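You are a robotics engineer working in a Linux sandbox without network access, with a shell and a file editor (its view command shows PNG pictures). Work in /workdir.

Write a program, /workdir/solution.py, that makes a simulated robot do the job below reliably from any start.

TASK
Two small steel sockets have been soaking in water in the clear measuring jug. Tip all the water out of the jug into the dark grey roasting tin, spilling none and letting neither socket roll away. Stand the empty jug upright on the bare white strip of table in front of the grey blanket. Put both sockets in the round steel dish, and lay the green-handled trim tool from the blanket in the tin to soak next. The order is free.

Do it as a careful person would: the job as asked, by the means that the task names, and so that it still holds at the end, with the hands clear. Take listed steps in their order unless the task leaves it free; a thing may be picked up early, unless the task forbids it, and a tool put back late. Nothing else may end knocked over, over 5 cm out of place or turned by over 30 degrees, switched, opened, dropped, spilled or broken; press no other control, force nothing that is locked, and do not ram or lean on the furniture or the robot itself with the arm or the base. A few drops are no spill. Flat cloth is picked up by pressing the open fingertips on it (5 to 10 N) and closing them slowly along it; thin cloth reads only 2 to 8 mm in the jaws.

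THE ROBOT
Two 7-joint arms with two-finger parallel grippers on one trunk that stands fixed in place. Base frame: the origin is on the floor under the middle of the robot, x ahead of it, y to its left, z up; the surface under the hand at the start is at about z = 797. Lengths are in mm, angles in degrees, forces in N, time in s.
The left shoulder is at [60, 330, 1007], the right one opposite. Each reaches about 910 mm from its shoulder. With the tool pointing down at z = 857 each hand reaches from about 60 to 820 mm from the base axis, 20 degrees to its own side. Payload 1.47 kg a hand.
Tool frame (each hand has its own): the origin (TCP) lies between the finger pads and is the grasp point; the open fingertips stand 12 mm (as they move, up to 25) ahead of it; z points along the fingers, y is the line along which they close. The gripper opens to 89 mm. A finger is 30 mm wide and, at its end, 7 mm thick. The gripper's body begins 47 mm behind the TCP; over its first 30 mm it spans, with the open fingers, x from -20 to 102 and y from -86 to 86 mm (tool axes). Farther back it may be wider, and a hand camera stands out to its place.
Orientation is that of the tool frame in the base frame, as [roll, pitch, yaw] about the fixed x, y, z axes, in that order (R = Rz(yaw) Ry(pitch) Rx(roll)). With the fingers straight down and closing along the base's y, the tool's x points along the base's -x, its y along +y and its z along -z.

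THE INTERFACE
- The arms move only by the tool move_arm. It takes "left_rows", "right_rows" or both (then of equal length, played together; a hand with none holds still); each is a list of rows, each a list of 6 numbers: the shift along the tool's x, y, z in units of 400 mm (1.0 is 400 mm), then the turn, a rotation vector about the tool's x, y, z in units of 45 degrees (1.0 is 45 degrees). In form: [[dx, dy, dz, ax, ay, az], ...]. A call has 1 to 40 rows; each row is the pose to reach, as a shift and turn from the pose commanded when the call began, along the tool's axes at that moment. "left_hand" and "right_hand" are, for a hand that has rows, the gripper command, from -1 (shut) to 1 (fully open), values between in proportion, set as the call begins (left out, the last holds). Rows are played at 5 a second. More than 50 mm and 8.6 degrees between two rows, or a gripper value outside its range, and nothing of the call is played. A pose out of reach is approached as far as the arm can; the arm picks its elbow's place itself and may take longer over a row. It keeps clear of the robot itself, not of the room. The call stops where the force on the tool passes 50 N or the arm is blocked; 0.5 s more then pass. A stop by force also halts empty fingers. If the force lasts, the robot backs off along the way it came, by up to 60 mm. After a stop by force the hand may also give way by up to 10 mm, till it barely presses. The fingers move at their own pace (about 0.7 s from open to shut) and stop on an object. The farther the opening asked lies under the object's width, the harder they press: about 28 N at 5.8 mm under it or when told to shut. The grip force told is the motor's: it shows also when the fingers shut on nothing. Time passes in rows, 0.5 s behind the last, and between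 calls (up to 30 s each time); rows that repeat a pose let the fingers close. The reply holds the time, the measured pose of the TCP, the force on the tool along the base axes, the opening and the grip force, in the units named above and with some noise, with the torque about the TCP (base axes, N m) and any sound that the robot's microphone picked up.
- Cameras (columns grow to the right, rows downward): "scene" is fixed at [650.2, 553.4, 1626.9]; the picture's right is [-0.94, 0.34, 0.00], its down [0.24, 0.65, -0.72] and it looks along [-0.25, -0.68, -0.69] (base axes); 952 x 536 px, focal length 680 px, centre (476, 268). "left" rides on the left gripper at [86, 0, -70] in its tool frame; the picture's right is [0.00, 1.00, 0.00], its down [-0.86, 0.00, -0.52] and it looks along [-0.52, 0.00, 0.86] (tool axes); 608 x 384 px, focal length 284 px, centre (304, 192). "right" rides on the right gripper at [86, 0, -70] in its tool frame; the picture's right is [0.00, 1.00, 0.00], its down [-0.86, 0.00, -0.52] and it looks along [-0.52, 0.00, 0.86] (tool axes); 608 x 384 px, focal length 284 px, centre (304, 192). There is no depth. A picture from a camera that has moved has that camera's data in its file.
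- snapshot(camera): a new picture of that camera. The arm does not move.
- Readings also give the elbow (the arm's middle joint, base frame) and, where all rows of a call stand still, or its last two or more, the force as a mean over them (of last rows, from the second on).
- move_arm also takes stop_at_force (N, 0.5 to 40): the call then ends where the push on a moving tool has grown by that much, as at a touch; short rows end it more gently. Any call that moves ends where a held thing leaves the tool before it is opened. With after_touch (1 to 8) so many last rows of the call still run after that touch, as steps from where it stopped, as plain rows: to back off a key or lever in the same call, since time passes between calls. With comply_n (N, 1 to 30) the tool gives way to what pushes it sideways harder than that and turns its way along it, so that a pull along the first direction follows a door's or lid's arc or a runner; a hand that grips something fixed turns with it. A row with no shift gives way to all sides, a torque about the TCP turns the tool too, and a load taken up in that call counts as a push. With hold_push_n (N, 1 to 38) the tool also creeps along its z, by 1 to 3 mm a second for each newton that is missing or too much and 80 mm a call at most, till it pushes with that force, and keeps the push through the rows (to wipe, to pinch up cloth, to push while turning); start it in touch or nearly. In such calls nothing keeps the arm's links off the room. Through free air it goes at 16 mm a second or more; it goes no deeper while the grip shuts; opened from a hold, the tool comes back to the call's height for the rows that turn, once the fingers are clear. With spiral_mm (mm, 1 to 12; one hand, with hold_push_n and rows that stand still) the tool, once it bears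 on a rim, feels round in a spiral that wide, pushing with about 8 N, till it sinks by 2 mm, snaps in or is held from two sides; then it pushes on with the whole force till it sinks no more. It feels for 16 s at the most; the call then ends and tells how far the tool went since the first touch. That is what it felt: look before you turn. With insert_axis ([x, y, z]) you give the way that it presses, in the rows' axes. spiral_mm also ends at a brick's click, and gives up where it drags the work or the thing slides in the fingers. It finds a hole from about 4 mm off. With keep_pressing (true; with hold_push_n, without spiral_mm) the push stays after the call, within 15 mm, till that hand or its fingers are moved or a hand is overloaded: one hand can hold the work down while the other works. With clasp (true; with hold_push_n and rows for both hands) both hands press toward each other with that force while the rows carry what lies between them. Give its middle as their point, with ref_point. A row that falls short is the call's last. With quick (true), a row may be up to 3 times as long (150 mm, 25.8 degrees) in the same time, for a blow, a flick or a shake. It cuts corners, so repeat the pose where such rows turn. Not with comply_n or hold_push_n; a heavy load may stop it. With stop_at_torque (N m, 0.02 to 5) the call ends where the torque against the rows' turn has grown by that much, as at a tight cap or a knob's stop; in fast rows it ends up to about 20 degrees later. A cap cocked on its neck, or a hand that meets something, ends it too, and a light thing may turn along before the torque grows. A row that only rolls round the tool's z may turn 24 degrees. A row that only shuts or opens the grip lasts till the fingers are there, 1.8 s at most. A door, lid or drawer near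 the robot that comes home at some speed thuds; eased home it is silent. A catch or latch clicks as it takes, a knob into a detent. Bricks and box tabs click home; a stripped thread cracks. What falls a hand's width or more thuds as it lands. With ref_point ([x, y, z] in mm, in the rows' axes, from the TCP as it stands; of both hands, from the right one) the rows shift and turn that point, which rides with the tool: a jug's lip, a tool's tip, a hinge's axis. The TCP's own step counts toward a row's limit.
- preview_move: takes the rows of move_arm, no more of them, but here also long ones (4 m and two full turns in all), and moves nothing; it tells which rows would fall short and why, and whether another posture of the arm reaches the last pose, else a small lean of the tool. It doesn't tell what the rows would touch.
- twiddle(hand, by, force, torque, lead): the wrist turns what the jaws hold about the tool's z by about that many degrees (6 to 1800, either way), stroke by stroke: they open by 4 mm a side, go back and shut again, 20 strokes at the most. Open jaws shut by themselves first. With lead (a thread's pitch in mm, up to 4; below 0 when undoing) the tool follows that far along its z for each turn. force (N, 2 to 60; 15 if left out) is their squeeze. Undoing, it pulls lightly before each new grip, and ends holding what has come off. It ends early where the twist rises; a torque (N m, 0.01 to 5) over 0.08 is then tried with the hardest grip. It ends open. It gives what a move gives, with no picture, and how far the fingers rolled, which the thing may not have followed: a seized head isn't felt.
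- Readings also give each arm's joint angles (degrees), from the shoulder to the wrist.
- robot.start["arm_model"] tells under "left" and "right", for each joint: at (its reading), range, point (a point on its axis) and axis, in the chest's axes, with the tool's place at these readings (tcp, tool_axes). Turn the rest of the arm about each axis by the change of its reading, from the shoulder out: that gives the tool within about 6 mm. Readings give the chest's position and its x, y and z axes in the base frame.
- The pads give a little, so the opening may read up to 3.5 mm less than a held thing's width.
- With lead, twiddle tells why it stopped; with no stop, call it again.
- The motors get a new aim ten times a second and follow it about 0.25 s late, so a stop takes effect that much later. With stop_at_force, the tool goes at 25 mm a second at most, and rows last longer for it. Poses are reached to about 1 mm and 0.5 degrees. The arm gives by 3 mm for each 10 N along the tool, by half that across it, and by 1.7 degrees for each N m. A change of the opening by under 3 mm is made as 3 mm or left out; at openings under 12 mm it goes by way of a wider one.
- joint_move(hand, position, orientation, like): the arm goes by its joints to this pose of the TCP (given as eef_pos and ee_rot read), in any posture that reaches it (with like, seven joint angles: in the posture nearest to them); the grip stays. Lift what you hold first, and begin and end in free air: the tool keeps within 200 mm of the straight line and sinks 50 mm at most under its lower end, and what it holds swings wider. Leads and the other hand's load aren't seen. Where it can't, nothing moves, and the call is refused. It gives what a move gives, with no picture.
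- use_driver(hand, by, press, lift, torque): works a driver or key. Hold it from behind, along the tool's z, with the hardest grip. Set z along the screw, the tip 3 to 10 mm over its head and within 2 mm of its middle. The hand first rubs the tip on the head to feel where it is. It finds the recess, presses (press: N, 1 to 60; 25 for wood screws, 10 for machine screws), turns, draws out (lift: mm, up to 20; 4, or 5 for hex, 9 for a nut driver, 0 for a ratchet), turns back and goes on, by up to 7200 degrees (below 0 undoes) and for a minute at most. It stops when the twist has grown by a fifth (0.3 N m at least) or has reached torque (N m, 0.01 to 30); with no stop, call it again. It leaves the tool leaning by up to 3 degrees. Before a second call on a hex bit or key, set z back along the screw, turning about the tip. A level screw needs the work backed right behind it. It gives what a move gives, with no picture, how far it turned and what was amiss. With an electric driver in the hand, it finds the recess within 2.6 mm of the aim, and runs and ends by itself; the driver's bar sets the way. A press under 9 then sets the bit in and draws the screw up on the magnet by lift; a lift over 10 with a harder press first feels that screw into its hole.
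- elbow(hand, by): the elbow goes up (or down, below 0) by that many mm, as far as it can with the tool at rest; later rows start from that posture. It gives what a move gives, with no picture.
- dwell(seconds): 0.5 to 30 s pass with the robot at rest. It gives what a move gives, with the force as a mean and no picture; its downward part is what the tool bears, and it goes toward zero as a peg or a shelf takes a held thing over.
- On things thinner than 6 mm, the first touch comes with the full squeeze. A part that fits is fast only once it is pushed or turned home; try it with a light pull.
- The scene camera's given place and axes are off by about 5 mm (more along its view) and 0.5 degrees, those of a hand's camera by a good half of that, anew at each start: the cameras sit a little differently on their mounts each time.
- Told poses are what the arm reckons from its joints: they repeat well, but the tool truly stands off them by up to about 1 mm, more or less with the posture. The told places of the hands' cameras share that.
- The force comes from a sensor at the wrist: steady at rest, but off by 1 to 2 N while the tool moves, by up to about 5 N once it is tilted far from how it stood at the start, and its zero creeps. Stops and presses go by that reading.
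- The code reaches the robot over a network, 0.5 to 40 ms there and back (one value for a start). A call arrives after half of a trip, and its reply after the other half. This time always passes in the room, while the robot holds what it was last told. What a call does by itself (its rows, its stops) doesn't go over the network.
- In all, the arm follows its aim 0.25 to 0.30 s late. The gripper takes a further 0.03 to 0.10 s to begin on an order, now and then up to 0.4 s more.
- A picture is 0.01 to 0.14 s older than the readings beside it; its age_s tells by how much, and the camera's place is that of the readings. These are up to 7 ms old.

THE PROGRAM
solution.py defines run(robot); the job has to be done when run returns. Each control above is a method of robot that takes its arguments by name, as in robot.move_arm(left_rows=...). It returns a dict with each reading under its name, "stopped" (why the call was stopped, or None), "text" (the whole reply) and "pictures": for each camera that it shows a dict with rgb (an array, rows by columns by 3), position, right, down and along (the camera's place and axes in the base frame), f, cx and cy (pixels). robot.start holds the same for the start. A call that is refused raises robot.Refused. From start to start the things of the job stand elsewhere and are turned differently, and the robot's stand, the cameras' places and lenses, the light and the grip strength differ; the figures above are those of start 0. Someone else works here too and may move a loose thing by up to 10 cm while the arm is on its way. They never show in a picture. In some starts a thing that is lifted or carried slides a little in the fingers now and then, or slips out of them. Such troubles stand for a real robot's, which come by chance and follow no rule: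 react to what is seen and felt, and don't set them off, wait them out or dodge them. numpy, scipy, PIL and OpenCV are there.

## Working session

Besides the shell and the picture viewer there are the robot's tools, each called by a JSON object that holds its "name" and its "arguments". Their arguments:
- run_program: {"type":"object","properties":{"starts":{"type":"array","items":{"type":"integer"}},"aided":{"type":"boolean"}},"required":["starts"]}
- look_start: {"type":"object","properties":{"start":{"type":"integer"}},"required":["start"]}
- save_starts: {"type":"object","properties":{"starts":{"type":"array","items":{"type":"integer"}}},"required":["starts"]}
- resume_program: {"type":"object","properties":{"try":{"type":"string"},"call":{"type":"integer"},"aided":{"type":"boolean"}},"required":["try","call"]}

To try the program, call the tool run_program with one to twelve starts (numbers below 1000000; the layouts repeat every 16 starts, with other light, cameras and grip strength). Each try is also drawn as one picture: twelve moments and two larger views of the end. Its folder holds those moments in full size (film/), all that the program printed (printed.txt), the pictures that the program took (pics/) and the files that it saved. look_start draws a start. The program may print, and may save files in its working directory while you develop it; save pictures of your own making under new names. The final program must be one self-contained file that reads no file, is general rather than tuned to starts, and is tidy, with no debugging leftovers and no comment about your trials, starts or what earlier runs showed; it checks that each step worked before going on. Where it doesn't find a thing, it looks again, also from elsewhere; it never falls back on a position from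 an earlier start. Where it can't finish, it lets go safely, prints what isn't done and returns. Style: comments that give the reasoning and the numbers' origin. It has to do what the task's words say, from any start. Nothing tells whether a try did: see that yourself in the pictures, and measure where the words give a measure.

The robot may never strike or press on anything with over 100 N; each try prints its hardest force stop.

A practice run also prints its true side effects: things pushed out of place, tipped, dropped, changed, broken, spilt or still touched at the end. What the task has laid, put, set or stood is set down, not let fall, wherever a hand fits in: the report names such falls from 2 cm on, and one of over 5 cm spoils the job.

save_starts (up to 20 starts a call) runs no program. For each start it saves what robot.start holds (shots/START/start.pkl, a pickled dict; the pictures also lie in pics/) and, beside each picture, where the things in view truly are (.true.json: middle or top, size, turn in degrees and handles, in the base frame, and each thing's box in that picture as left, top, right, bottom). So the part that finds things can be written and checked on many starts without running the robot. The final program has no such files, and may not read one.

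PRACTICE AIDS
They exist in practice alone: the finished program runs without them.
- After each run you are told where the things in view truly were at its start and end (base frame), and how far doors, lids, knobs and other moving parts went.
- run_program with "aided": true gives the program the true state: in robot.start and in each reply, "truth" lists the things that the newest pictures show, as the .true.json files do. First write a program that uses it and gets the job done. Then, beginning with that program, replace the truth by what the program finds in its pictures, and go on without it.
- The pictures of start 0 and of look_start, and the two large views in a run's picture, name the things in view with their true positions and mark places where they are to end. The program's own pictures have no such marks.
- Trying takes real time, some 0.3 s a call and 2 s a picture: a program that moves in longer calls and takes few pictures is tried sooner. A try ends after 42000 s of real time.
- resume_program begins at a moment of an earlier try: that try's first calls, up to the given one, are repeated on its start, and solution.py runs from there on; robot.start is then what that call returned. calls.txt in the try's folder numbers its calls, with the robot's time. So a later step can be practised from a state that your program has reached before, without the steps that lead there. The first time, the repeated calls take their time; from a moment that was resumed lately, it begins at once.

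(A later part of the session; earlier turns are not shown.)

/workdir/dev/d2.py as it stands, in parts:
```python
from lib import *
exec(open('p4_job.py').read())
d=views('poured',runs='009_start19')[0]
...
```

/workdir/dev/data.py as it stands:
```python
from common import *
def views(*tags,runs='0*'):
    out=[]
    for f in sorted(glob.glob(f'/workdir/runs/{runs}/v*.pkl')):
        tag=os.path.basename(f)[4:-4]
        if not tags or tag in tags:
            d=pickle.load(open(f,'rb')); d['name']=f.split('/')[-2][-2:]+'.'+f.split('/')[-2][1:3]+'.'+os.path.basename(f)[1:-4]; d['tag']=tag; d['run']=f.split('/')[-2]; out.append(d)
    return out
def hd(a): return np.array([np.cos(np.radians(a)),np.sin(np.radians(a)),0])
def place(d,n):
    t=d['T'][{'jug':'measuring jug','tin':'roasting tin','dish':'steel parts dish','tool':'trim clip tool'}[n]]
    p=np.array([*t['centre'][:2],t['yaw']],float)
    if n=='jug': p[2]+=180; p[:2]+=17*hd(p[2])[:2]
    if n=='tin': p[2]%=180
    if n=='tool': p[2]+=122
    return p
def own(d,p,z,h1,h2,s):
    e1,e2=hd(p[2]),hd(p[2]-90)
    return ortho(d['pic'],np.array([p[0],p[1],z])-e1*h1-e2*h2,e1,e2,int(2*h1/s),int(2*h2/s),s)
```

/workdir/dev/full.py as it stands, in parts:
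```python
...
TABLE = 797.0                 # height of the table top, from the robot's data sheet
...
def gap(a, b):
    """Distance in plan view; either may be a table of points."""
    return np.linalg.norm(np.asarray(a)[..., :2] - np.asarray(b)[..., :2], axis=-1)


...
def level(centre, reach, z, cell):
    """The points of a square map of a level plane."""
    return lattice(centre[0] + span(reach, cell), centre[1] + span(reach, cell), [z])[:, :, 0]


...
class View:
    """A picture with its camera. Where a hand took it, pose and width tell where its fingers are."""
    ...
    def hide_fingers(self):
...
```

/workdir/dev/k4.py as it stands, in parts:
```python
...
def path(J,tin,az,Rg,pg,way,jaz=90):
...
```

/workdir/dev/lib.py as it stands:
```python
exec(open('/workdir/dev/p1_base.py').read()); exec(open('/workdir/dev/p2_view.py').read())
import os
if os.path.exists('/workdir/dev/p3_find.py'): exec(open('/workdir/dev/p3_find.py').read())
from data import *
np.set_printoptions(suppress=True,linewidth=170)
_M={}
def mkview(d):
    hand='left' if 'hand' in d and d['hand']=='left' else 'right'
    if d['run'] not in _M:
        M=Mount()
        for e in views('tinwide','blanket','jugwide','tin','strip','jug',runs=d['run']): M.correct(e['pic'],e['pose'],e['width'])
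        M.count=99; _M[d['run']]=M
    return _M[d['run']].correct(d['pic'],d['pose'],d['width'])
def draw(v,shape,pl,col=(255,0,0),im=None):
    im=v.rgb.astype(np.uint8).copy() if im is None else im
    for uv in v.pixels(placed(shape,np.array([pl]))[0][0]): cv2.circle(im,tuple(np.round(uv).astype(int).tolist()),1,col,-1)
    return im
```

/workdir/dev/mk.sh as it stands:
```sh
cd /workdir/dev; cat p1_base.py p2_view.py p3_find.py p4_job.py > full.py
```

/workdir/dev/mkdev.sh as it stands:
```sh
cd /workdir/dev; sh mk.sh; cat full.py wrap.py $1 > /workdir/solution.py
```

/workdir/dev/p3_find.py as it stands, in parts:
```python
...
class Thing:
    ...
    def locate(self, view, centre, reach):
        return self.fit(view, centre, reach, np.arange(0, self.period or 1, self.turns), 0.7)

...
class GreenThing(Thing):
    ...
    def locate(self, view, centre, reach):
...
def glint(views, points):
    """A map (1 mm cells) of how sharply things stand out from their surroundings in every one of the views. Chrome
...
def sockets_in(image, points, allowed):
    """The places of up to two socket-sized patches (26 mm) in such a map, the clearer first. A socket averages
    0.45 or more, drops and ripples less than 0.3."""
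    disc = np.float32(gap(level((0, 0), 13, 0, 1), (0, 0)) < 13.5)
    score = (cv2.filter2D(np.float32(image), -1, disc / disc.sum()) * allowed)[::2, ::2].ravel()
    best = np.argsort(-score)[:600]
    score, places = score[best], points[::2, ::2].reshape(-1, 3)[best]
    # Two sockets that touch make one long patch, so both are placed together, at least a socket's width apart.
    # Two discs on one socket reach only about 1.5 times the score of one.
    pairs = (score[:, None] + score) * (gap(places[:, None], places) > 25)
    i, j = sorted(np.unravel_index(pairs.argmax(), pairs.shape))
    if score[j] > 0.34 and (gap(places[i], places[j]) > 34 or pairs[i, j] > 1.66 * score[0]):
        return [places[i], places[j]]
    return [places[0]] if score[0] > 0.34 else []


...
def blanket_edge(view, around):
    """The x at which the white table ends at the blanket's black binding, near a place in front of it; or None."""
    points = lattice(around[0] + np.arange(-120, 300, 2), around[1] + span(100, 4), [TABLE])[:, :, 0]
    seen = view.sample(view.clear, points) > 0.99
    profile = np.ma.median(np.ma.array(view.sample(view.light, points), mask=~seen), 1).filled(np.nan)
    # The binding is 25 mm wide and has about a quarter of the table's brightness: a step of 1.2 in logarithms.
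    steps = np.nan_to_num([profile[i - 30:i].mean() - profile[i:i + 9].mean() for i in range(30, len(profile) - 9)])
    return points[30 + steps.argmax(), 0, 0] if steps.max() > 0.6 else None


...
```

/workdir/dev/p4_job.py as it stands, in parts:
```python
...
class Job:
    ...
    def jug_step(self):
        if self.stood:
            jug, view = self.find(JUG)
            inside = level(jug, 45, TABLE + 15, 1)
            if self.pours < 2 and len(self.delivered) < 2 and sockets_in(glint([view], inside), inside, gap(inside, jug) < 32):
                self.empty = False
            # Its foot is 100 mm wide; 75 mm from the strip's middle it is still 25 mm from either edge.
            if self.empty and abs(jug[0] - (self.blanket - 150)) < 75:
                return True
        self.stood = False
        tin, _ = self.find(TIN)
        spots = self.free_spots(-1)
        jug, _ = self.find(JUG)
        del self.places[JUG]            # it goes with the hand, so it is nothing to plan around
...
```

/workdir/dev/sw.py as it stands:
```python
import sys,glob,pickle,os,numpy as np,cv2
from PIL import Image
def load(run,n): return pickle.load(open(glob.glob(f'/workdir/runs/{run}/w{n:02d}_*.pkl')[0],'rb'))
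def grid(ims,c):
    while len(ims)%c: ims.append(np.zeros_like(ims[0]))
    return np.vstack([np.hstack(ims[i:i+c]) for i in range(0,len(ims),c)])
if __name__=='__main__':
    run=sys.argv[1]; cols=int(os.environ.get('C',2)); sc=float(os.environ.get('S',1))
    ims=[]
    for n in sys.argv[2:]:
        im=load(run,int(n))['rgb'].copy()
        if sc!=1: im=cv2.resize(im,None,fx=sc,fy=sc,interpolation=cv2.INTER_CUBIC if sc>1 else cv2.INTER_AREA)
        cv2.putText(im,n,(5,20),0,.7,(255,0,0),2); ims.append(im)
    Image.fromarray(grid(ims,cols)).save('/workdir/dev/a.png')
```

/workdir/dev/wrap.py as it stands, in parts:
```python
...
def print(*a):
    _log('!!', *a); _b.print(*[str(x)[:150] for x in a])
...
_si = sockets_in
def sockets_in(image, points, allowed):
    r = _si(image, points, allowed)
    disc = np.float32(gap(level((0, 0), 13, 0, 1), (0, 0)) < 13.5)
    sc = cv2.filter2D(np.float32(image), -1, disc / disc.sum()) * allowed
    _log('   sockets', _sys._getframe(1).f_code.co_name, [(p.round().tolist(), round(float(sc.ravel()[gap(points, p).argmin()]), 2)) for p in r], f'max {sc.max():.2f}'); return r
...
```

```bash
cd /workdir; for s in 160 162 165 166; do echo == $s; grep "sockets jug" runs/013_start$s/log.txt | awk '{print $NF}' | tr '\n' ' '; echo; grep "fit jug 130" runs/013_start$s/log.txt | awk '{print $NF}' | tr '\n' ' '; echo; grep "fit jug 5 " runs/013_start$s/log.txt | awk '{print $NF}' | tr '\n' ' '; echo; grep "fit jug 120 " runs/013_start$s/log.txt | awk '{print $NF}' | tr '\n' ' '; echo;  grep "fit tin 5 " runs/013_start$s/log.txt | awk '{print $NF}' | tr '\n' ' '; echo; grep "fit trim" runs/013_start$s/log.txt | awk '{print $6":"$NF}' | tr '\n' ' '; echo; grep -c joint_move runs/013_start$s/log.txt; done; sed -n 20,70p runs/013_start162/log.txt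 | cut -c1-130
```

```text
== 160
0.40 0.41 0.40 0.39 0.41 0.40 
0.54 0.57 0.55 0.59 0.61 0.61 0.59 0.59 0.59 0.61 0.61 0.61 0.60 0.60 0.60 0.62 
0.37 0.42 0.44 0.40 0.40 0.39 0.40 0.42 0.41 
0.37 0.42 0.44 0.43 0.40 0.39 0.39 0.42 0.41 
0.70 0.72 0.71 0.70 0.72 0.71 0.69 0.72 0.67 
25:0.36 25:0.63 25:0.55 5:0.46 120:0.46 25:0.58 
2
== 162
0.44 0.46 0.45 0.45 0.45 0.45 
0.59 0.55 0.57 0.58 0.61 0.59 0.62 0.58 0.62 0.60 0.61 0.59 0.62 0.59 0.61 0.59 
0.44 0.40 0.43 0.40 0.44 0.43 0.42 0.42 0.44 
0.44 0.40 0.43 0.40 0.44 0.43 0.42 0.42 0.44 
0.71 0.69 0.70 0.71 0.69 0.69 0.70 0.69 0.68 
25:0.60 25:0.46 25:0.22 25:0.30 25:0.53 25:0.39 5:0.49 120:0.49 25:0.55 
3
== 165
0.40 0.40 0.40 0.40 0.39 0.40 
0.51 0.50 0.51 0.49 0.58 0.57 0.57 0.56 0.56 0.56 0.59 0.56 0.58 0.60 0.57 0.56 
0.37 0.38 0.37 0.36 0.38 0.37 0.37 0.37 0.39 
0.37 0.38 0.38 0.36 0.38 0.37 0.37 0.37 0.39 
0.68 0.65 0.63 0.64 0.62 0.65 0.67 0.66 0.70 
25:0.43 25:0.60 25:0.56 5:0.43 120:0.43 25:0.57 
4
== 166
0.38 0.37 0.37 0.35 0.36 0.36 
0.52 0.51 0.51 0.49 0.56 0.55 0.57 0.55 0.56 0.55 0.54 0.56 0.57 0.57 0.56 0.56 
0.44 0.51 0.53 0.46 0.45 0.46 0.45 0.43 0.47 
0.44 0.51 0.53 0.46 0.45 0.46 0.45 0.43 0.47 
0.73 0.72 0.74 0.74 0.72 0.71 0.74 0.73 0.64 
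25:0.25 25:0.60 25:0.55 5:0.49 120:0.49 25:0.57 
10
[14s cpu18]    fit trim tool 25 [652.2 517.7 347.2] 0.22
[14s cpu18]    fit trim tool 25 [ 661.  -113.9  232.8] 0.30
[14s cpu18] > jug_step
[35s cpu18]    move_arm right [ 435.2  -90.8 1036.3] w 88.7 F [-0.1  0.2 -0.1] 
[35s cpu19] pic 3 find-jug_step right tcp [ 435.2  -90.8 1036.3]
[35s cpu19]    fit tin 130 [485.  -90.6  87.5] 0.83
[39s cpu19]    move_arm right [ 479.  -470.9 1125.9] w 88.7 F [ 0.4  0.3 -0.2] 
[39s cpu19] pic 4 free_spots-jug_step right tcp [ 479.  -470.9 1125.9]
[41s cpu19]    move_arm right [ 503.5 -410.7 1126.7] w 88.7 F [ 0.4  0.2 -0.2] 
[41s cpu19] pic 5 free_spots-jug_step right tcp [ 503.5 -410.7 1126.7]
[42s cpu20]    move_arm right [ 503.3 -540.6 1125.9] w 88.7 F [ 0.3 -0.1  0.3] 
[42s cpu20] pic 6 free_spots-jug_step right tcp [ 503.3 -540.6 1125.9]
[48s cpu20]    move_arm right [ 449.   268.8 1036.1] w 88.7 F [0.2 0.1 0. ] 
[48s cpu20] pic 7 find-jug_step right tcp [ 449.   268.8 1036.1]
[48s cpu20]    fit jug 130 [499.7 269.7  91.5] 0.59
[51s cpu20]    move_arm right [ 407.5  266.4 1125.8] w 88.7 F [ 0.1 -0.2  0.2] 
[51s cpu20] pic 8 free_spots-jug_step right tcp [ 407.5  266.4 1125.8]
[60s cpu21]    move_arm left [500.4 193.  974.6] w 78.1 F [ 0.  -0.2 -0.1] 
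[62s cpu21]    dwell right [ 292.4 -590.9 1047.9] w 88.7 F [ 0.1  0.1 -0.1] 
[62s cpu21] pic 9 confirm-jug_step left tcp [500.4 193.3 974.7]
[62s cpu21]    fit jug 5 [499.4 269.7  88.5] 0.44
[62s cpu21]    fit jug 120 [499.4 269.7  88.5] 0.44
[62s cpu21] > take
[68s cpu21]    move_arm left [502.2 193.7 904.7] w 50.0 F [ 0.  -0.1 -0.1] 
[72s cpu21] > set_down
[77s cpu21]    move_arm left [427.3 153.  913. ] w 49.6 F [ 0.  -0.2 -2.9] stopped in row 16 (left hand): the force on the tool ch
[78s cpu21]    move_arm left [427.2 152.9 912.4] w 49.6 F [-0.1  0.5 -1.8] stopped in row 3 (left hand): the force on the tool cha
[80s cpu21]    move_arm left [427.2 153.  912.4] w 78.5 F [-0.2 -0.1 -0.2] 
[81s cpu21] > jug_step
[90s cpu21]    move_arm right [ 436.1  -90.4 1037.2] w 88.7 F [ 0.3  0.3 -0.3] 
[90s cpu21] pic 10 find-jug_step right tcp [ 436.1  -90.4 1037.2]
[90s cpu22]    fit tin 130 [485.3 -90.9  87.5] 0.83
[94s cpu22]    move_arm right [ 399.1 -471.5 1126.1] w 88.7 F [0.2 0.3 0. ] 
[94s cpu22] pic 11 free_spots-jug_step right tcp [ 399.1 -471.5 1126.1]
[99s cpu22]    move_arm right [ 379.7  229.9 1035.5] w 88.7 F [0.1 0.5 0. ] 
[99s cpu22] pic 12 find-jug_step right tcp [ 379.7  229.9 1035.5]
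[99s cpu22]    fit jug 130 [426.4 227.8  90. ] 0.55
[102s cpu23]    move_arm right [426.7 151.6 975.5] w 78.1 F [ 0.2  0.1 -0.2] 
[103s cpu23]    dwell right [426.7 151.7 975.6] w 78.1 F [ 0.2  0.1 -0.4] 
[103s cpu23] pic 13 confirm-jug_step right tcp [426.7 151.7 975.6]
[103s cpu23]    fit jug 5 [427.3 231.6  81. ] 0.40
[103s cpu23]    fit jug 120 [427.3 231.6  81. ] 0.40
[103s cpu23] > take
[110s cpu23]    move_arm right [426.2 151.8 905.8] w 50.0 F [-0.1 -0.2  2.4] 
[113s cpu23]    dwell right [426.3 151.6 988.7] w 50.0 F [ 0.1  0.  -3.8] 
[113s cpu23] !! FULL 3.4
[113s cpu23] > bring
[117s cpu24] pic 14 bring-_pour right tcp [ 497.1 -182.6 1024.3]
[117s cpu24]    fit tin 5 [485.  -90.6  87.8] 0.71
[117s cpu24]    fit tin 120 [485.  -90.6  87.8] 0.71
[117s cpu24] !! At 117 s: forced put back
```

```bash
cd /workdir/dev; python - <<'EOF'
def sub(a,b,f):
    s=open(f).read(); assert s.count(a)==1,(f,a,s.count(a)); open(f,'w').write(s.replace(a,b))
sub('''    return points[30 + steps.argmax(), 0, 0] if steps.max() > 0.6 else None''',
'''    if steps.max() < 0.6:
        return None
    first = np.argmax(steps >= 0.6)         # dark things on the blanket make further steps behind it
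    return points[30 + first + steps[first:first + 12].argmax(), 0, 0]''','p3_find.py')
EOF
cat > d7.py <<'EOF'
from lib import *
import sw
def sc(v,jug):
    inside=level(jug,45,TABLE+15,1); im=glint([v],inside)
    disc=np.float32(gap(level((0,0),13,0,1),(0,0))<13.5)
    return round(float((cv2.filter2D(np.float32(im),-1,disc/disc.sum())*(gap(inside,jug)<32)).max()),2)
for tag in ('jug','jugend'):
    print(tag,[sc(mkview(d),place(d,'jug')) for d in views(tag)])
print([ (blanket_edge(mkview(d),d['pose'][0][:2]+[-40,0]) or 0)-d['T']['bare table strip']['top'][0] for d in views('strip')])
for run,top in (('013_start160',375),('013_start162',425),('013_start165',325),('013_start166',375),('010_start25',375),('012_start35',425),('012_start99',425)):
    o=[]
    for f in sorted(glob.glob(f'../runs/{run}/w*free_spots*')):
        d=pickle.load(open(f,'rb')); v=View(d,d['pose'],d['width']); v.hide_fingers()
        e=blanket_edge(v,v.eye[:2]); o.append(e and round(e-top))
    print(run,o)
EOF
python d7.py
```

```text
jug [0.45, 0.45, 0.45, 0.44, 0.43, 0.45, 0.43, 0.42, 0.44, 0.42, 0.43]
jugend [0.11, 0.1, 0.09, 0.09, 0.09, 0.09, 0.1, 0.1, 0.08, 0.1, 0.11]
[np.float64(151.89999999999998), np.float64(150.79999999999995), np.float64(151.79999999999995), np.float64(150.89999999999998), np.float64(150.60000000000002), np.float64(151.20000000000005), np.float64(149.0), np.float64(153.5), np.float64(153.5), np.float64(150.20000000000005), np.float64(153.79999999999995)]
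013_start160 [153, None, 153, 152, 151, 152, 152, 152, 153, 152]
013_start162 [151, 149, 153, None, 151, 151, 152, 150, 152, 151, 151, 152, 150, 151]
013_start165 [154, None, 153, 154, 153, 152, 153, 152, 153, 152]
013_start166 [156, 156, 156, 156, 155, 155, 155, 156, 155, 155]
010_start25 [151]
012_start35 [154]
012_start99 [152]
```

```bash
cd /workdir/dev; python - <<'EOF'
def sub(a,b,f):
    s=open(f).read(); assert s.count(a)==1,(f,a,s.count(a)); open(f,'w').write(s.replace(a,b))
sub('def sockets_in(image, points, allowed):','def sockets_in(image, points, allowed, least=0.34):','p3_find.py')
sub('if score[j] > 0.34 and','if score[j] > least and','p3_find.py')
sub('if score[0] > 0.34 else','if score[0] > least else','p3_find.py')
sub('''            if self.pours < 2 and len(self.delivered) < 2 and sockets_in(glint([view], inside), inside, gap(inside, jug) < 32):
                self.empty = False''','''            # Seen through the jug, a socket reaches 0.35 or more and the bare floor 0.1.
            left_in = sockets_in(glint([view], inside), inside, gap(inside, jug) < 32, 0.24)
            if left_in and self.pours < 2 and len(self.delivered) < 2:
                self.empty = False''','p4_job.py')
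sub('''def sockets_in(image, points, allowed):
    r = _si(image, points, allowed)''','''def sockets_in(image, points, allowed, *a):
    r = _si(image, points, allowed, *a)''','wrap.py')
EOF
sh mkdev.sh; cd ..; /usr/bin/time -v python - <<'EOF' 2>&1 | grep -i "maximum res\|Elapsed\|Error"
import sys; sys.path.insert(0,'dev'); import full,sw
V=[full.View(sw.load('010_start25',n)) for n in range(3)]
for t in (full.TIN,full.JUG):
    for v in V: t.locate(v,(400,-100),300)
import resource; print('maximum res',resource.getrusage(resource.RUSAGE_SELF).ru_maxrss/1024)
EOF
python - <<'EOF'
import sys; sys.path.insert(0,'dev'); import full,sw
V=[full.View(sw.load('010_start25',n)) for n in range(3)]
for t in (full.TIN,full.JUG):
    for v in V: t.locate(v,(400,-100),300)
import resource; print('maximum res',resource.getrusage(resource.RUSAGE_SELF).ru_maxrss/1024)
EOF
free -m; df -h /workdir | tail -1
```

```text
maximum res 182.02734375
               total        used        free      shared  buff/cache   available
Mem:            3984         351        3306          13         551        3633
Swap:              0           0           0
/dev/vda        252G  2.5G   79G   3% /
```

{"name": "run_program", "arguments": {"starts": [176,177,178,180,181,182,183,184,186,188,190,191]}}

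```text
start 176: the program ran to its end; ended at 264 s after 125 calls; force stops 0; side effects: none; picture: runs/014_start176/film.png
truly, at the start (base frame, mm): measuring jug middle [450.0, 155.0, 869.0], turned -90.0 degrees; roasting tin middle [365.0, -187.0, 822.0], turned -62.0 degrees; bare table strip top [375.0, -250.0, 797.0], turned -90.0 degrees; 17 mm socket middle [470.0, 150.0, 815.0], turned -90.0 degrees; steel parts dish middle [640.0, -20.0, 821.0], turned -90.0 degrees; trim clip tool middle [686.0, -202.0, 813.0], turned -90.0 degrees
truly, at the end (base frame, mm): measuring jug middle [381.0, -572.0, 869.0], turned -88.0 degrees; roasting tin middle [365.0, -187.0, 822.0], turned -62.0 degrees; bare table strip top [375.0, -250.0, 797.0], turned -90.0 degrees; 17 mm socket middle [653.0, -13.0, 824.0], turned -62.0 degrees; steel parts dish middle [640.0, -20.0, 821.0], turned -90.0 degrees; 19 mm socket middle [611.0, -36.0, 825.0], turned -61.0 degrees; trim clip tool middle [364.0, -184.0, 814.0], turned -27.0 degrees; sponge middle [610.0, 430.0, 813.0]; flashlight middle [706.0, -148.0, 817.0], turned -58.0 degrees
truly, parts that move: lockout tail cap turns from 0 (shut) to 90 (open) degrees: 0 at the start, 0 to 0 on the way, 0 at the end; pliers handle turns from 0 (shut) to 22 (open) degrees: -0 at the start, -0 to -0 on the way, -0 at the end; swivel drive turns from -10 (shut) to 115 (open) degrees: 0 at the start, 0 to 0 on the way, 0 at the end; flashlight button slides from 0 (shut) to 2 (open) mm: -0 at the start, -0 to -0 on the way, -0 at the end; near left captive bolt slides from 0 (shut) to 10 (open) mm: -0 at the start, -0 to -0 on the way, -0 at the end
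Done: tip the jug out into the tin and stand it on the strip
Done: put both sockets in the dish
Done: lay the trim tool in the tin

start 177: the program did not end by itself; ended at 623 s after 393 calls; force stops 0; side effects: spilled 1 ml, and the words allow no drop; picture: runs/014_start177/film.png
truly, at the start (base frame, mm): measuring jug middle [400.0, 155.0, 869.0], turned -90.0 degrees; roasting tin middle [352.0, -292.0, 822.0], turned -81.0 degrees; bare table strip top [325.0, -250.0, 797.0], turned -90.0 degrees; 17 mm socket middle [420.0, 150.0, 815.0], turned -90.0 degrees; steel parts dish middle [590.0, -20.0, 821.0], turned -90.0 degrees; trim clip tool middle [636.0, -202.0, 813.0], turned -90.0 degrees; flashlight middle [656.0, -148.0, 817.0], turned -58.0 degrees
truly, at the end (base frame, mm): measuring jug middle [330.0, -673.0, 869.0], turned -85.0 degrees; roasting tin middle [352.0, -292.0, 822.0], turned -81.0 degrees; bare table strip top [325.0, -250.0, 797.0], turned -90.0 degrees; 17 mm socket middle [634.0, 0.0, 824.0], turned 7.0 degrees; steel parts dish middle [588.0, -11.0, 821.0], turned -101.0 degrees; 19 mm socket middle [607.0, -1.0, 825.0], turned 97.0 degrees; trim clip tool middle [354.0, -289.0, 814.0], turned -47.0 degrees; flashlight button middle [641.0, -157.0, 834.0], slid to -0.0 (shut 0.0, open 2.0); flashlight middle [656.0, -148.0, 817.0], turned -58.0 degrees; lockout tail cap middle [723.0, -105.0, 813.0], turned to 0.0 degrees (shut 0.0, open 90.0); 13 mm hex socket middle [707.0, -217.0, 813.0], turned 110.0 degrees; star-drive screw middle [703.0, -262.0, 806.0], turned -152.0 degrees; star-drive screw middle [692.0, -279.0, 806.0], turned -163.0 degrees; wire brush middle [725.0, 210.0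, 817.0], turned -86.0 degrees; rusty hex screw middle [699.0, -289.0, 806.0], turned -172.0 degrees; E6 star socket middle [801.0, -172.0, 809.0], turned 99.0 degrees
truly, parts that move: lockout tail cap turns from 0 (shut) to 90 (open) degrees: 0 at the start, 0 to 0 on the way, 0 at the end; flashlight button slides from 0 (shut) to 2 (open) mm: -0 at the start, -0 to -0 on the way, -0 at the end; pliers handle turns from 0 (shut) to 22 (open) degrees: -0 at the start, -0 to -0 on the way, -0 at the end; near right captive bolt slides from 0 (shut) to 10 (open) mm: -0 at the start, -0 to -0 on the way, -0 at the end; near second captive bolt slides from 0 (shut) to 10 (open) mm: -0 at the start, -0 to -0 on the way, -0 at the end; near third captive bolt slides from 0 (shut) to 10 (open) mm: -0 at the start, -0 to -0 on the way, -0 at the end; near left captive bolt slides from 0 (shut) to 10 (open) mm: -0 at the start, -0 to -0 on the way, -0 at the end; swivel drive turns from -10 (shut) to 115 (open) degrees: 0 at the start, 0 to 0 on the way, 0 at the end
At 152 s: stopped in row 18 (right hand): the held thing left the tool; the commanded pose is now the measured one
At 239 s: the fingers met something on the way down
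At 288 s: stopped in row 6 (right hand): the held thing left the tool; the commanded pose is now the measured one
At 335 s: the fingers met something on the way down
At 375 s: the right hand fell short of its aim
At 378 s: the right hand fell short of its aim
At 413 s: the right hand fell short of its aim
At 416 s: the right hand fell short of its aim
At 458 s: the right hand fell short of its aim
At 461 s: the right hand fell short of its aim
At 497 s: the right hand fell short of its aim
At 500 s: the right hand fell short of its aim
At 535 s: the right hand fell short of its aim
At 537 s: the right hand fell short of its aim
At 538 s: the right hand fell short of its aim
At 574 s: the right hand fell short of its aim
At 576 s: the right hand fell short of its aim

start 178: the program ran to its end; ended at 259 s after 124 calls; force stops 0; side effects: none; picture: runs/014_start178/film.png
truly, at the start (base frame, mm): measuring jug middle [500.0, 255.0, 869.0], turned -90.0 degrees; roasting tin middle [486.0, -90.0, 822.0], turned -93.0 degrees; bare table strip top [425.0, -150.0, 797.0], turned -90.0 degrees; 17 mm socket middle [520.0, 250.0, 815.0], turned -90.0 degrees; steel parts dish middle [690.0, 80.0, 821.0], turned -90.0 degrees; trim clip tool middle [736.0, -102.0, 813.0], turned -90.0 degrees
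truly, at the end (base frame, mm): measuring jug middle [432.0, -474.0, 869.0], turned -85.0 degrees; roasting tin middle [486.0, -90.0, 822.0], turned -93.0 degrees; bare table strip top [425.0, -150.0, 797.0], turned -90.0 degrees; 17 mm socket middle [670.0, 67.0, 828.0], turned 153.0 degrees; steel parts dish middle [690.0, 80.0, 821.0], turned -90.0 degrees; 19 mm socket middle [715.0, 98.0, 825.0], turned -58.0 degrees; trim clip tool middle [489.0, -88.0, 814.0], turned -58.0 degrees; flashlight middle [756.0, -48.0, 817.0], turned -58.0 degrees; near left captive bolt middle [692.0, -377.0, 847.0], slid to -0.0 (shut 0.0, open 10.0); hose pliers middle [772.0, -248.0, 805.0], turned -90.0 degrees; pliers handle middle [761.0, -266.0, 805.0], turned to -0.0 degrees (shut 0.0, open 22.0); sponge middle [660.0, 530.0, 813.0]; universal joint middle [755.0, -322.0, 807.0], turned 57.0 degrees; star-drive screw middle [792.0, -179.0, 806.0], turned -163.0 degrees
truly, parts that move: pliers handle turns from 0 (shut) to 22 (open) degrees: -0 at the start, -0 to -0 on the way, -0 at the end; lockout tail cap turns from 0 (shut) to 90 (open) degrees: 0 at the start, 0 to 0 on the way, 0 at the end; near left captive bolt slides from 0 (shut) to 10 (open) mm: -0 at the start, -0 to -0 on the way, -0 at the end; near second captive bolt slides from 0 (shut) to 10 (open) mm: -0 at the start, -0 to -0 on the way, -0 at the end; near third captive bolt slides from 0 (shut) to 10 (open) mm: -0 at the start, -0 to -0 on the way, -0 at the end; swivel drive turns from -10 (shut) to 115 (open) degrees: 0 at the start, 0 to 0 on the way, 0 at the end; far left captive bolt slides from 0 (shut) to 10 (open) mm: -0 at the start, -0 to -0 on the way, -0 at the end; flashlight button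 slides from 0 (shut) to 2 (open) mm: -0 at the start, -0 to -0 on the way, -0 at the end
Done: tip the jug out into the tin and stand it on the strip
Done: put both sockets in the dish
Done: lay the trim tool in the tin

start 180: the program ran to its end; ended at 265 s after 127 calls; force stops 0; side effects: none; picture: runs/014_start180/film.png
truly, at the start (base frame, mm): measuring jug middle [450.0, 255.0, 869.0], turned -90.0 degrees; roasting tin middle [321.0, -60.0, 822.0], turned -87.0 degrees; bare table strip top [375.0, -150.0, 797.0], turned -90.0 degrees; 17 mm socket middle [470.0, 250.0, 815.0], turned -90.0 degrees; steel parts dish middle [640.0, 80.0, 821.0], turned -90.0 degrees; trim clip tool middle [686.0, -102.0, 813.0], turned -90.0 degrees
truly, at the end (base frame, mm): measuring jug middle [379.0, -445.0, 869.0], turned -89.0 degrees; roasting tin middle [321.0, -60.0, 822.0], turned -87.0 degrees; bare table strip top [375.0, -150.0, 797.0], turned -90.0 degrees; 17 mm socket middle [655.0, 92.0, 824.0], turned 125.0 degrees; steel parts dish middle [640.0, 80.0, 821.0], turned -90.0 degrees; 19 mm socket middle [617.0, 60.0, 825.0], turned 36.0 degrees; trim clip tool middle [322.0, -58.0, 814.0], turned -53.0 degrees; sponge middle [610.0, 530.0, 813.0]
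truly, parts that move: near left captive bolt slides from 0 (shut) to 10 (open) mm: -0 at the start, -0 to -0 on the way, -0 at the end; lockout tail cap turns from 0 (shut) to 90 (open) degrees: 0 at the start, 0 to 0 on the way, 0 at the end; pliers handle turns from 0 (shut) to 22 (open) degrees: -0 at the start, -0 to -0 on the way, -0 at the end; flashlight button slides from 0 (shut) to 2 (open) mm: -0 at the start, -0 to -0 on the way, -0 at the end
Done: tip the jug out into the tin and stand it on the strip
Done: put both sockets in the dish
Done: lay the trim tool in the tin

start 181: the program ran to its end; ended at 280 s after 130 calls; force stops 0; side effects: none; picture: runs/014_start181/film.png
truly, at the start (base frame, mm): measuring jug middle [400.0, 205.0, 869.0], turned -90.0 degrees; roasting tin middle [299.0, -177.0, 822.0], turned -85.0 degrees; bare table strip top [325.0, -200.0, 797.0], turned -90.0 degrees; 17 mm socket middle [420.0, 200.0, 815.0], turned -90.0 degrees; steel parts dish middle [590.0, 30.0, 821.0], turned -90.0 degrees; trim clip tool middle [636.0, -152.0, 813.0], turned -90.0 degrees; flashlight middle [656.0, -98.0, 817.0], turned -58.0 degrees
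truly, at the end (base frame, mm): measuring jug middle [329.0, -562.0, 869.0], turned -91.0 degrees; roasting tin middle [299.0, -177.0, 822.0], turned -85.0 degrees; bare table strip top [325.0, -200.0, 797.0], turned -90.0 degrees; 17 mm socket middle [600.0, 38.0, 824.0], turned 125.0 degrees; steel parts dish middle [590.0, 30.0, 821.0], turned -90.0 degrees; 19 mm socket middle [563.0, 12.0, 828.0], turned -42.0 degrees; trim clip tool middle [300.0, -178.0, 814.0], turned -3.0 degrees; sponge middle [560.0, 480.0, 813.0]; near left captive bolt middle [592.0, -427.0, 847.0], slid to -0.0 (shut 0.0, open 10.0); flashlight middle [656.0, -98.0, 817.0], turned -58.0 degrees
truly, parts that move: near left captive bolt slides from 0 (shut) to 10 (open) mm: -0 at the start, -0 to -0 on the way, -0 at the end; lockout tail cap turns from 0 (shut) to 90 (open) degrees: 0 at the start, 0 to 0 on the way, 0 at the end; flashlight button slides from 0 (shut) to 2 (open) mm: -0 at the start, -0 to -0 on the way, -0 at the end; pliers handle turns from 0 (shut) to 22 (open) degrees: -0 at the start, -0 to -0 on the way, -0 at the end; swivel drive turns from -10 (shut) to 115 (open) degrees: 0 at the start, 0 to 0 on the way, 0 at the end; far left captive bolt slides from 0 (shut) to 10 (open) mm: -0 at the start, -0 to -0 on the way, -0 at the end; swivel block turns from -40 (shut) to 40 (open) degrees: -0 at the start, -0 to -0 on the way, -0 at the end
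Done: tip the jug out into the tin and stand it on the strip
Done: put both sockets in the dish
Done: lay the trim tool in the tin

start 182: the program ran to its end; ended at 284 s after 125 calls; force stops 0; side effects: none; picture: runs/014_start182/film.png
truly, at the start (base frame, mm): measuring jug middle [450.0, 155.0, 869.0], turned -90.0 degrees; roasting tin middle [314.0, -365.0, 822.0], turned -89.0 degrees; bare table strip top [375.0, -250.0, 797.0], turned -90.0 degrees; 17 mm socket middle [470.0, 150.0, 815.0], turned -90.0 degrees; steel parts dish middle [640.0, -20.0, 821.0], turned -90.0 degrees; trim clip tool middle [686.0, -202.0, 813.0], turned -90.0 degrees
truly, at the end (base frame, mm): measuring jug middle [377.0, -750.0, 869.0], turned -89.0 degrees; roasting tin middle [314.0, -365.0, 822.0], turned -89.0 degrees; bare table strip top [375.0, -250.0, 797.0], turned -90.0 degrees; 17 mm socket middle [655.0, -11.0, 824.0], turned -178.0 degrees; steel parts dish middle [640.0, -20.0, 821.0], turned -90.0 degrees; 19 mm socket middle [608.0, -35.0, 825.0], turned 120.0 degrees; trim clip tool middle [315.0, -364.0, 814.0], turned -54.0 degrees; sponge middle [610.0, 430.0, 813.0]; near left captive bolt middle [642.0, -477.0, 847.0], slid to -0.0 (shut 0.0, open 10.0)
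truly, parts that move: lockout tail cap turns from 0 (shut) to 90 (open) degrees: 0 at the start, 0 to 0 on the way, 0 at the end; near left captive bolt slides from 0 (shut) to 10 (open) mm: -0 at the start, -0 to -0 on the way, -0 at the end; swivel drive turns from -10 (shut) to 115 (open) degrees: 0 at the start, 0 to 0 on the way, 0 at the end; pliers handle turns from 0 (shut) to 22 (open) degrees: -0 at the start, -0 to -0 on the way, -0 at the end; far left captive bolt slides from 0 (shut) to 10 (open) mm: -0 at the start, -0 to -0 on the way, -0 at the end; flashlight button slides from 0 (shut) to 2 (open) mm: -0 at the start, -0 to -0 on the way, -0 at the end
Done: tip the jug out into the tin and stand it on the strip
Done: put both sockets in the dish
Done: lay the trim tool in the tin

start 183: the program ran to its end; ended at 258 s after 122 calls; force stops 0; side effects: none; picture: runs/014_start183/film.png
truly, at the start (base frame, mm): measuring jug middle [500.0, 205.0, 869.0], turned -90.0 degrees; roasting tin middle [404.0, -127.0, 822.0], turned -64.0 degrees; bare table strip top [425.0, -200.0, 797.0], turned -90.0 degrees; 17 mm socket middle [520.0, 200.0, 815.0], turned -90.0 degrees; steel parts dish middle [690.0, 30.0, 821.0], turned -90.0 degrees; trim clip tool middle [736.0, -152.0, 813.0], turned -90.0 degrees
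truly, at the end (base frame, mm): measuring jug middle [429.0, -510.0, 869.0], turned -91.0 degrees; roasting tin middle [404.0, -127.0, 822.0], turned -64.0 degrees; bare table strip top [425.0, -200.0, 797.0], turned -90.0 degrees; 17 mm socket middle [704.0, 37.0, 824.0], turned 14.0 degrees; steel parts dish middle [690.0, 30.0, 821.0], turned -90.0 degrees; 19 mm socket middle [659.0, 13.0, 825.0], turned -38.0 degrees; trim clip tool middle [405.0, -129.0, 814.0], turned -29.0 degrees; near left captive bolt middle [692.0, -427.0, 847.0], slid to -0.0 (shut 0.0, open 10.0)
truly, parts that move: lockout tail cap turns from 0 (shut) to 90 (open) degrees: 0 at the start, 0 to 0 on the way, 0 at the end; pliers handle turns from 0 (shut) to 22 (open) degrees: -0 at the start, -0 to -0 on the way, -0 at the end; near left captive bolt slides from 0 (shut) to 10 (open) mm: -0 at the start, -0 to -0 on the way, -0 at the end; swivel drive turns from -10 (shut) to 115 (open) degrees: 0 at the start, 0 to 0 on the way, 0 at the end; flashlight button slides from 0 (shut) to 2 (open) mm: -0 at the start, -0 to -0 on the way, -0 at the end
Done: tip the jug out into the tin and stand it on the strip
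Done: put both sockets in the dish
Done: lay the trim tool in the tin

start 184: the program ran to its end; ended at 285 s after 131 calls; force stops 0; side effects: none; picture: runs/014_start184/film.png
truly, at the start (base frame, mm): measuring jug middle [500.0, 205.0, 869.0], turned -90.0 degrees; roasting tin middle [375.0, -297.0, 822.0], turned 84.0 degrees; bare table strip top [425.0, -200.0, 797.0], turned -90.0 degrees; 17 mm socket middle [520.0, 200.0, 815.0], turned -90.0 degrees; steel parts dish middle [690.0, 30.0, 821.0], turned -90.0 degrees; trim clip tool middle [736.0, -152.0, 813.0], turned -90.0 degrees
truly, at the end (base frame, mm): measuring jug middle [430.0, -681.0, 869.0], turned -89.0 degrees; roasting tin middle [375.0, -297.0, 822.0], turned 84.0 degrees; bare table strip top [425.0, -200.0, 797.0], turned -90.0 degrees; 17 mm socket middle [706.0, 40.0, 824.0], turned 119.0 degrees; steel parts dish middle [690.0, 30.0, 821.0], turned -90.0 degrees; 19 mm socket middle [669.0, 19.0, 825.0], turned 97.0 degrees; trim clip tool middle [374.0, -297.0, 814.0], turned -61.0 degrees; near left captive bolt middle [692.0, -427.0, 847.0], slid to -0.0 (shut 0.0, open 10.0)
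truly, parts that move: lockout tail cap turns from 0 (shut) to 90 (open) degrees: 0 at the start, 0 to 0 on the way, 0 at the end; pliers handle turns from 0 (shut) to 22 (open) degrees: -0 at the start, -0 to -0 on the way, -0 at the end; near left captive bolt slides from 0 (shut) to 10 (open) mm: -0 at the start, -0 to -0 on the way, -0 at the end; swivel drive turns from -10 (shut) to 115 (open) degrees: 0 at the start, 0 to 0 on the way, 0 at the end; far left captive bolt slides from 0 (shut) to 10 (open) mm: -0 at the start, -0 to -0 on the way, -0 at the end; flashlight button slides from 0 (shut) to 2 (open) mm: -0 at the start, -0 to -0 on the way, -0 at the end
Done: tip the jug out into the tin and stand it on the strip
Done: put both sockets in the dish
Done: lay the trim tool in the tin

start 186: the program ran to its end; ended at 263 s after 125 calls; force stops 0; side effects: none; picture: runs/014_start186/film.png
truly, at the start (base frame, mm): measuring jug middle [450.0, 205.0, 869.0], turned -90.0 degrees; roasting tin middle [355.0, -180.0, 822.0], turned -83.0 degrees; bare table strip top [375.0, -200.0, 797.0], turned -90.0 degrees; 17 mm socket middle [470.0, 200.0, 815.0], turned -90.0 degrees; steel parts dish middle [640.0, 30.0, 821.0], turned -90.0 degrees; trim clip tool middle [686.0, -152.0, 813.0], turned -90.0 degrees
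truly, at the end (base frame, mm): measuring jug middle [383.0, -564.0, 869.0], turned -90.0 degrees; roasting tin middle [355.0, -180.0, 822.0], turned -83.0 degrees; bare table strip top [375.0, -200.0, 797.0], turned -90.0 degrees; 17 mm socket middle [659.0, 42.0, 824.0], turned 11.0 degrees; steel parts dish middle [640.0, 30.0, 821.0], turned -90.0 degrees; 19 mm socket middle [615.0, 15.0, 825.0], turned -149.0 degrees; trim clip tool middle [356.0, -178.0, 814.0], turned -48.0 degrees; sponge middle [610.0, 480.0, 813.0]; near left captive bolt middle [642.0, -427.0, 847.0], slid to -0.0 (shut 0.0, open 10.0)
truly, parts that move: lockout tail cap turns from 0 (shut) to 90 (open) degrees: 0 at the start, 0 to 0 on the way, 0 at the end; near left captive bolt slides from 0 (shut) to 10 (open) mm: -0 at the start, -0 to -0 on the way, -0 at the end; pliers handle turns from 0 (shut) to 22 (open) degrees: -0 at the start, -0 to -0 on the way, -0 at the end; swivel drive turns from -10 (shut) to 115 (open) degrees: 0 at the start, 0 to 0 on the way, 0 at the end; far left captive bolt slides from 0 (shut) to 10 (open) mm: -0 at the start, -0 to -0 on the way, -0 at the end; flashlight button slides from 0 (shut) to 2 (open) mm: -0 at the start, -0 to -0 on the way, -0 at the end; swivel block turns from -40 (shut) to 40 (open) degrees: -0 at the start, -0 to -0 on the way, -0 at the end
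Done: tip the jug out into the tin and stand it on the strip
Done: put both sockets in the dish
Done: lay the trim tool in the tin

start 188: the program ran to its end; ended at 264 s after 123 calls; force stops 0; side effects: none; picture: runs/014_start188/film.png
truly, at the start (base frame, mm): measuring jug middle [500.0, 205.0, 869.0], turned -90.0 degrees; roasting tin middle [469.0, -203.0, 822.0], turned 96.0 degrees; bare table strip top [425.0, -200.0, 797.0], turned -90.0 degrees; 17 mm socket middle [520.0, 200.0, 815.0], turned -90.0 degrees; steel parts dish middle [690.0, 30.0, 821.0], turned -90.0 degrees; trim clip tool middle [736.0, -152.0, 813.0], turned -90.0 degrees
truly, at the end (base frame, mm): measuring jug middle [431.0, -586.0, 869.0], turned -88.0 degrees; roasting tin middle [469.0, -203.0, 822.0], turned 96.0 degrees; bare table strip top [425.0, -200.0, 797.0], turned -90.0 degrees; 17 mm socket middle [713.0, 41.0, 824.0], turned -5.0 degrees; steel parts dish middle [690.0, 30.0, 821.0], turned -90.0 degrees; 19 mm socket middle [671.0, 20.0, 825.0], turned 97.0 degrees; trim clip tool middle [468.0, -203.0, 814.0], turned -49.0 degrees; pliers handle middle [761.0, -316.0, 805.0], turned to -0.0 degrees (shut 0.0, open 22.0); hose pliers middle [772.0, -298.0, 805.0], turned -90.0 degrees; port gasket middle [731.0, -488.0, 869.0], turned -90.0 degrees; universal joint middle [755.0, -372.0, 807.0], turned 57.0 degrees; flashlight middle [756.0, -98.0, 817.0], turned -58.0 degrees; swivel drive middle [763.0, -386.0, 807.0], turned to 0.0 degrees (shut -10.0, open 115.0)
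truly, parts that move: lockout tail cap turns from 0 (shut) to 90 (open) degrees: 0 at the start, 0 to 0 on the way, 0 at the end; pliers handle turns from 0 (shut) to 22 (open) degrees: -0 at the start, -0 to -0 on the way, -0 at the end; near second captive bolt slides from 0 (shut) to 10 (open) mm: -0 at the start, -0 to -0 on the way, -0 at the end; near third captive bolt slides from 0 (shut) to 10 (open) mm: -0 at the start, -0 to -0 on the way, -0 at the end; near left captive bolt slides from 0 (shut) to 10 (open) mm: -0 at the start, -0 to -0 on the way, -0 at the end; swivel drive turns from -10 (shut) to 115 (open) degrees: 0 at the start, 0 to 0 on the way, 0 at the end; far left captive bolt slides from 0 (shut) to 10 (open) mm: -0 at the start, -0 to -0 on the way, -0 at the end; flashlight button slides from 0 (shut) to 2 (open) mm: -0 at the start, -0 to -0 on the way, -0 at the end
Done: tip the jug out into the tin and stand it on the strip
Done: put both sockets in the dish
Done: lay the trim tool in the tin

start 190: the program ran to its end; ended at 271 s after 123 calls; force stops 0; side effects: none; picture: runs/014_start190/film.png
truly, at the start (base frame, mm): measuring jug middle [450.0, 205.0, 869.0], turned -90.0 degrees; roasting tin middle [374.0, -258.0, 822.0], turned 82.0 degrees; bare table strip top [375.0, -200.0, 797.0], turned -90.0 degrees; 17 mm socket middle [470.0, 200.0, 815.0], turned -90.0 degrees; steel parts dish middle [640.0, 30.0, 821.0], turned -90.0 degrees; trim clip tool middle [686.0, -152.0, 813.0], turned -90.0 degrees
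truly, at the end (base frame, mm): measuring jug middle [375.0, -644.0, 869.0], turned -86.0 degrees; roasting tin middle [374.0, -258.0, 822.0], turned 82.0 degrees; bare table strip top [375.0, -200.0, 797.0], turned -90.0 degrees; 17 mm socket middle [655.0, 39.0, 824.0], turned 123.0 degrees; steel parts dish middle [640.0, 30.0, 821.0], turned -90.0 degrees; 19 mm socket middle [600.0, 6.0, 825.0], turned -58.0 degrees; trim clip tool middle [373.0, -258.0, 814.0], turned -63.0 degrees; sponge middle [610.0, 480.0, 813.0]; near left captive bolt middle [642.0, -427.0, 847.0], slid to -0.0 (shut 0.0, open 10.0)
truly, parts that move: lockout tail cap turns from 0 (shut) to 90 (open) degrees: 0 at the start, 0 to 0 on the way, 0 at the end; pliers handle turns from 0 (shut) to 22 (open) degrees: -0 at the start, -0 to -0 on the way, -0 at the end; swivel drive turns from -10 (shut) to 115 (open) degrees: 0 at the start, 0 to 0 on the way, 0 at the end; far left captive bolt slides from 0 (shut) to 10 (open) mm: -0 at the start, -0 to -0 on the way, -0 at the end; flashlight button slides from 0 (shut) to 2 (open) mm: -0 at the start, -0 to -0 on the way, -0 at the end; near left captive bolt slides from 0 (shut) to 10 (open) mm: -0 at the start, -0 to -0 on the way, -0 at the end
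Done: tip the jug out into the tin and stand it on the strip
Done: put both sockets in the dish
Done: lay the trim tool in the tin

start 191: the program ran to its end; ended at 301 s after 146 calls; force stops 0; side effects: none; picture: runs/014_start191/film.png
truly, at the start (base frame, mm): measuring jug middle [450.0, 205.0, 869.0], turned -90.0 degrees; roasting tin middle [371.0, -190.0, 822.0], turned -72.0 degrees; bare table strip top [375.0, -200.0, 797.0], turned -90.0 degrees; 17 mm socket middle [470.0, 200.0, 815.0], turned -90.0 degrees; steel parts dish middle [640.0, 30.0, 821.0], turned -90.0 degrees; trim clip tool middle [686.0, -152.0, 813.0], turned -90.0 degrees
truly, at the end (base frame, mm): measuring jug middle [378.0, -573.0, 869.0], turned -83.0 degrees; roasting tin middle [371.0, -190.0, 822.0], turned -72.0 degrees; bare table strip top [375.0, -200.0, 797.0], turned -90.0 degrees; 17 mm socket middle [653.0, 39.0, 824.0], turned -59.0 degrees; steel parts dish middle [640.0, 30.0, 821.0], turned -90.0 degrees; 19 mm socket middle [611.0, 14.0, 825.0], turned 32.0 degrees; trim clip tool middle [371.0, -189.0, 814.0], turned -37.0 degrees; sponge middle [610.0, 480.0, 813.0]
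truly, parts that move: lockout tail cap turns from 0 (shut) to 90 (open) degrees: 0 at the start, 0 to 0 on the way, 0 at the end; pliers handle turns from 0 (shut) to 22 (open) degrees: -0 at the start, -0 to -0 on the way, -0 at the end; swivel drive turns from -10 (shut) to 115 (open) degrees: 0 at the start, 0 to 0 on the way, 0 at the end; far left captive bolt slides from 0 (shut) to 10 (open) mm: -0 at the start, -0 to -0 on the way, -0 at the end; flashlight button slides from 0 (shut) to 2 (open) mm: -0 at the start, -0 to -0 on the way, -0 at the end; near left captive bolt slides from 0 (shut) to 10 (open) mm: -0 at the start, -0 to -0 on the way, -0 at the end
At 199 s: stopped in row 7 (right hand): the held thing left the tool; the commanded pose is now the measured one
Done: tip the jug out into the tin and stand it on the strip
Done: put both sockets in the dish
Done: lay the trim tool in the tin
```

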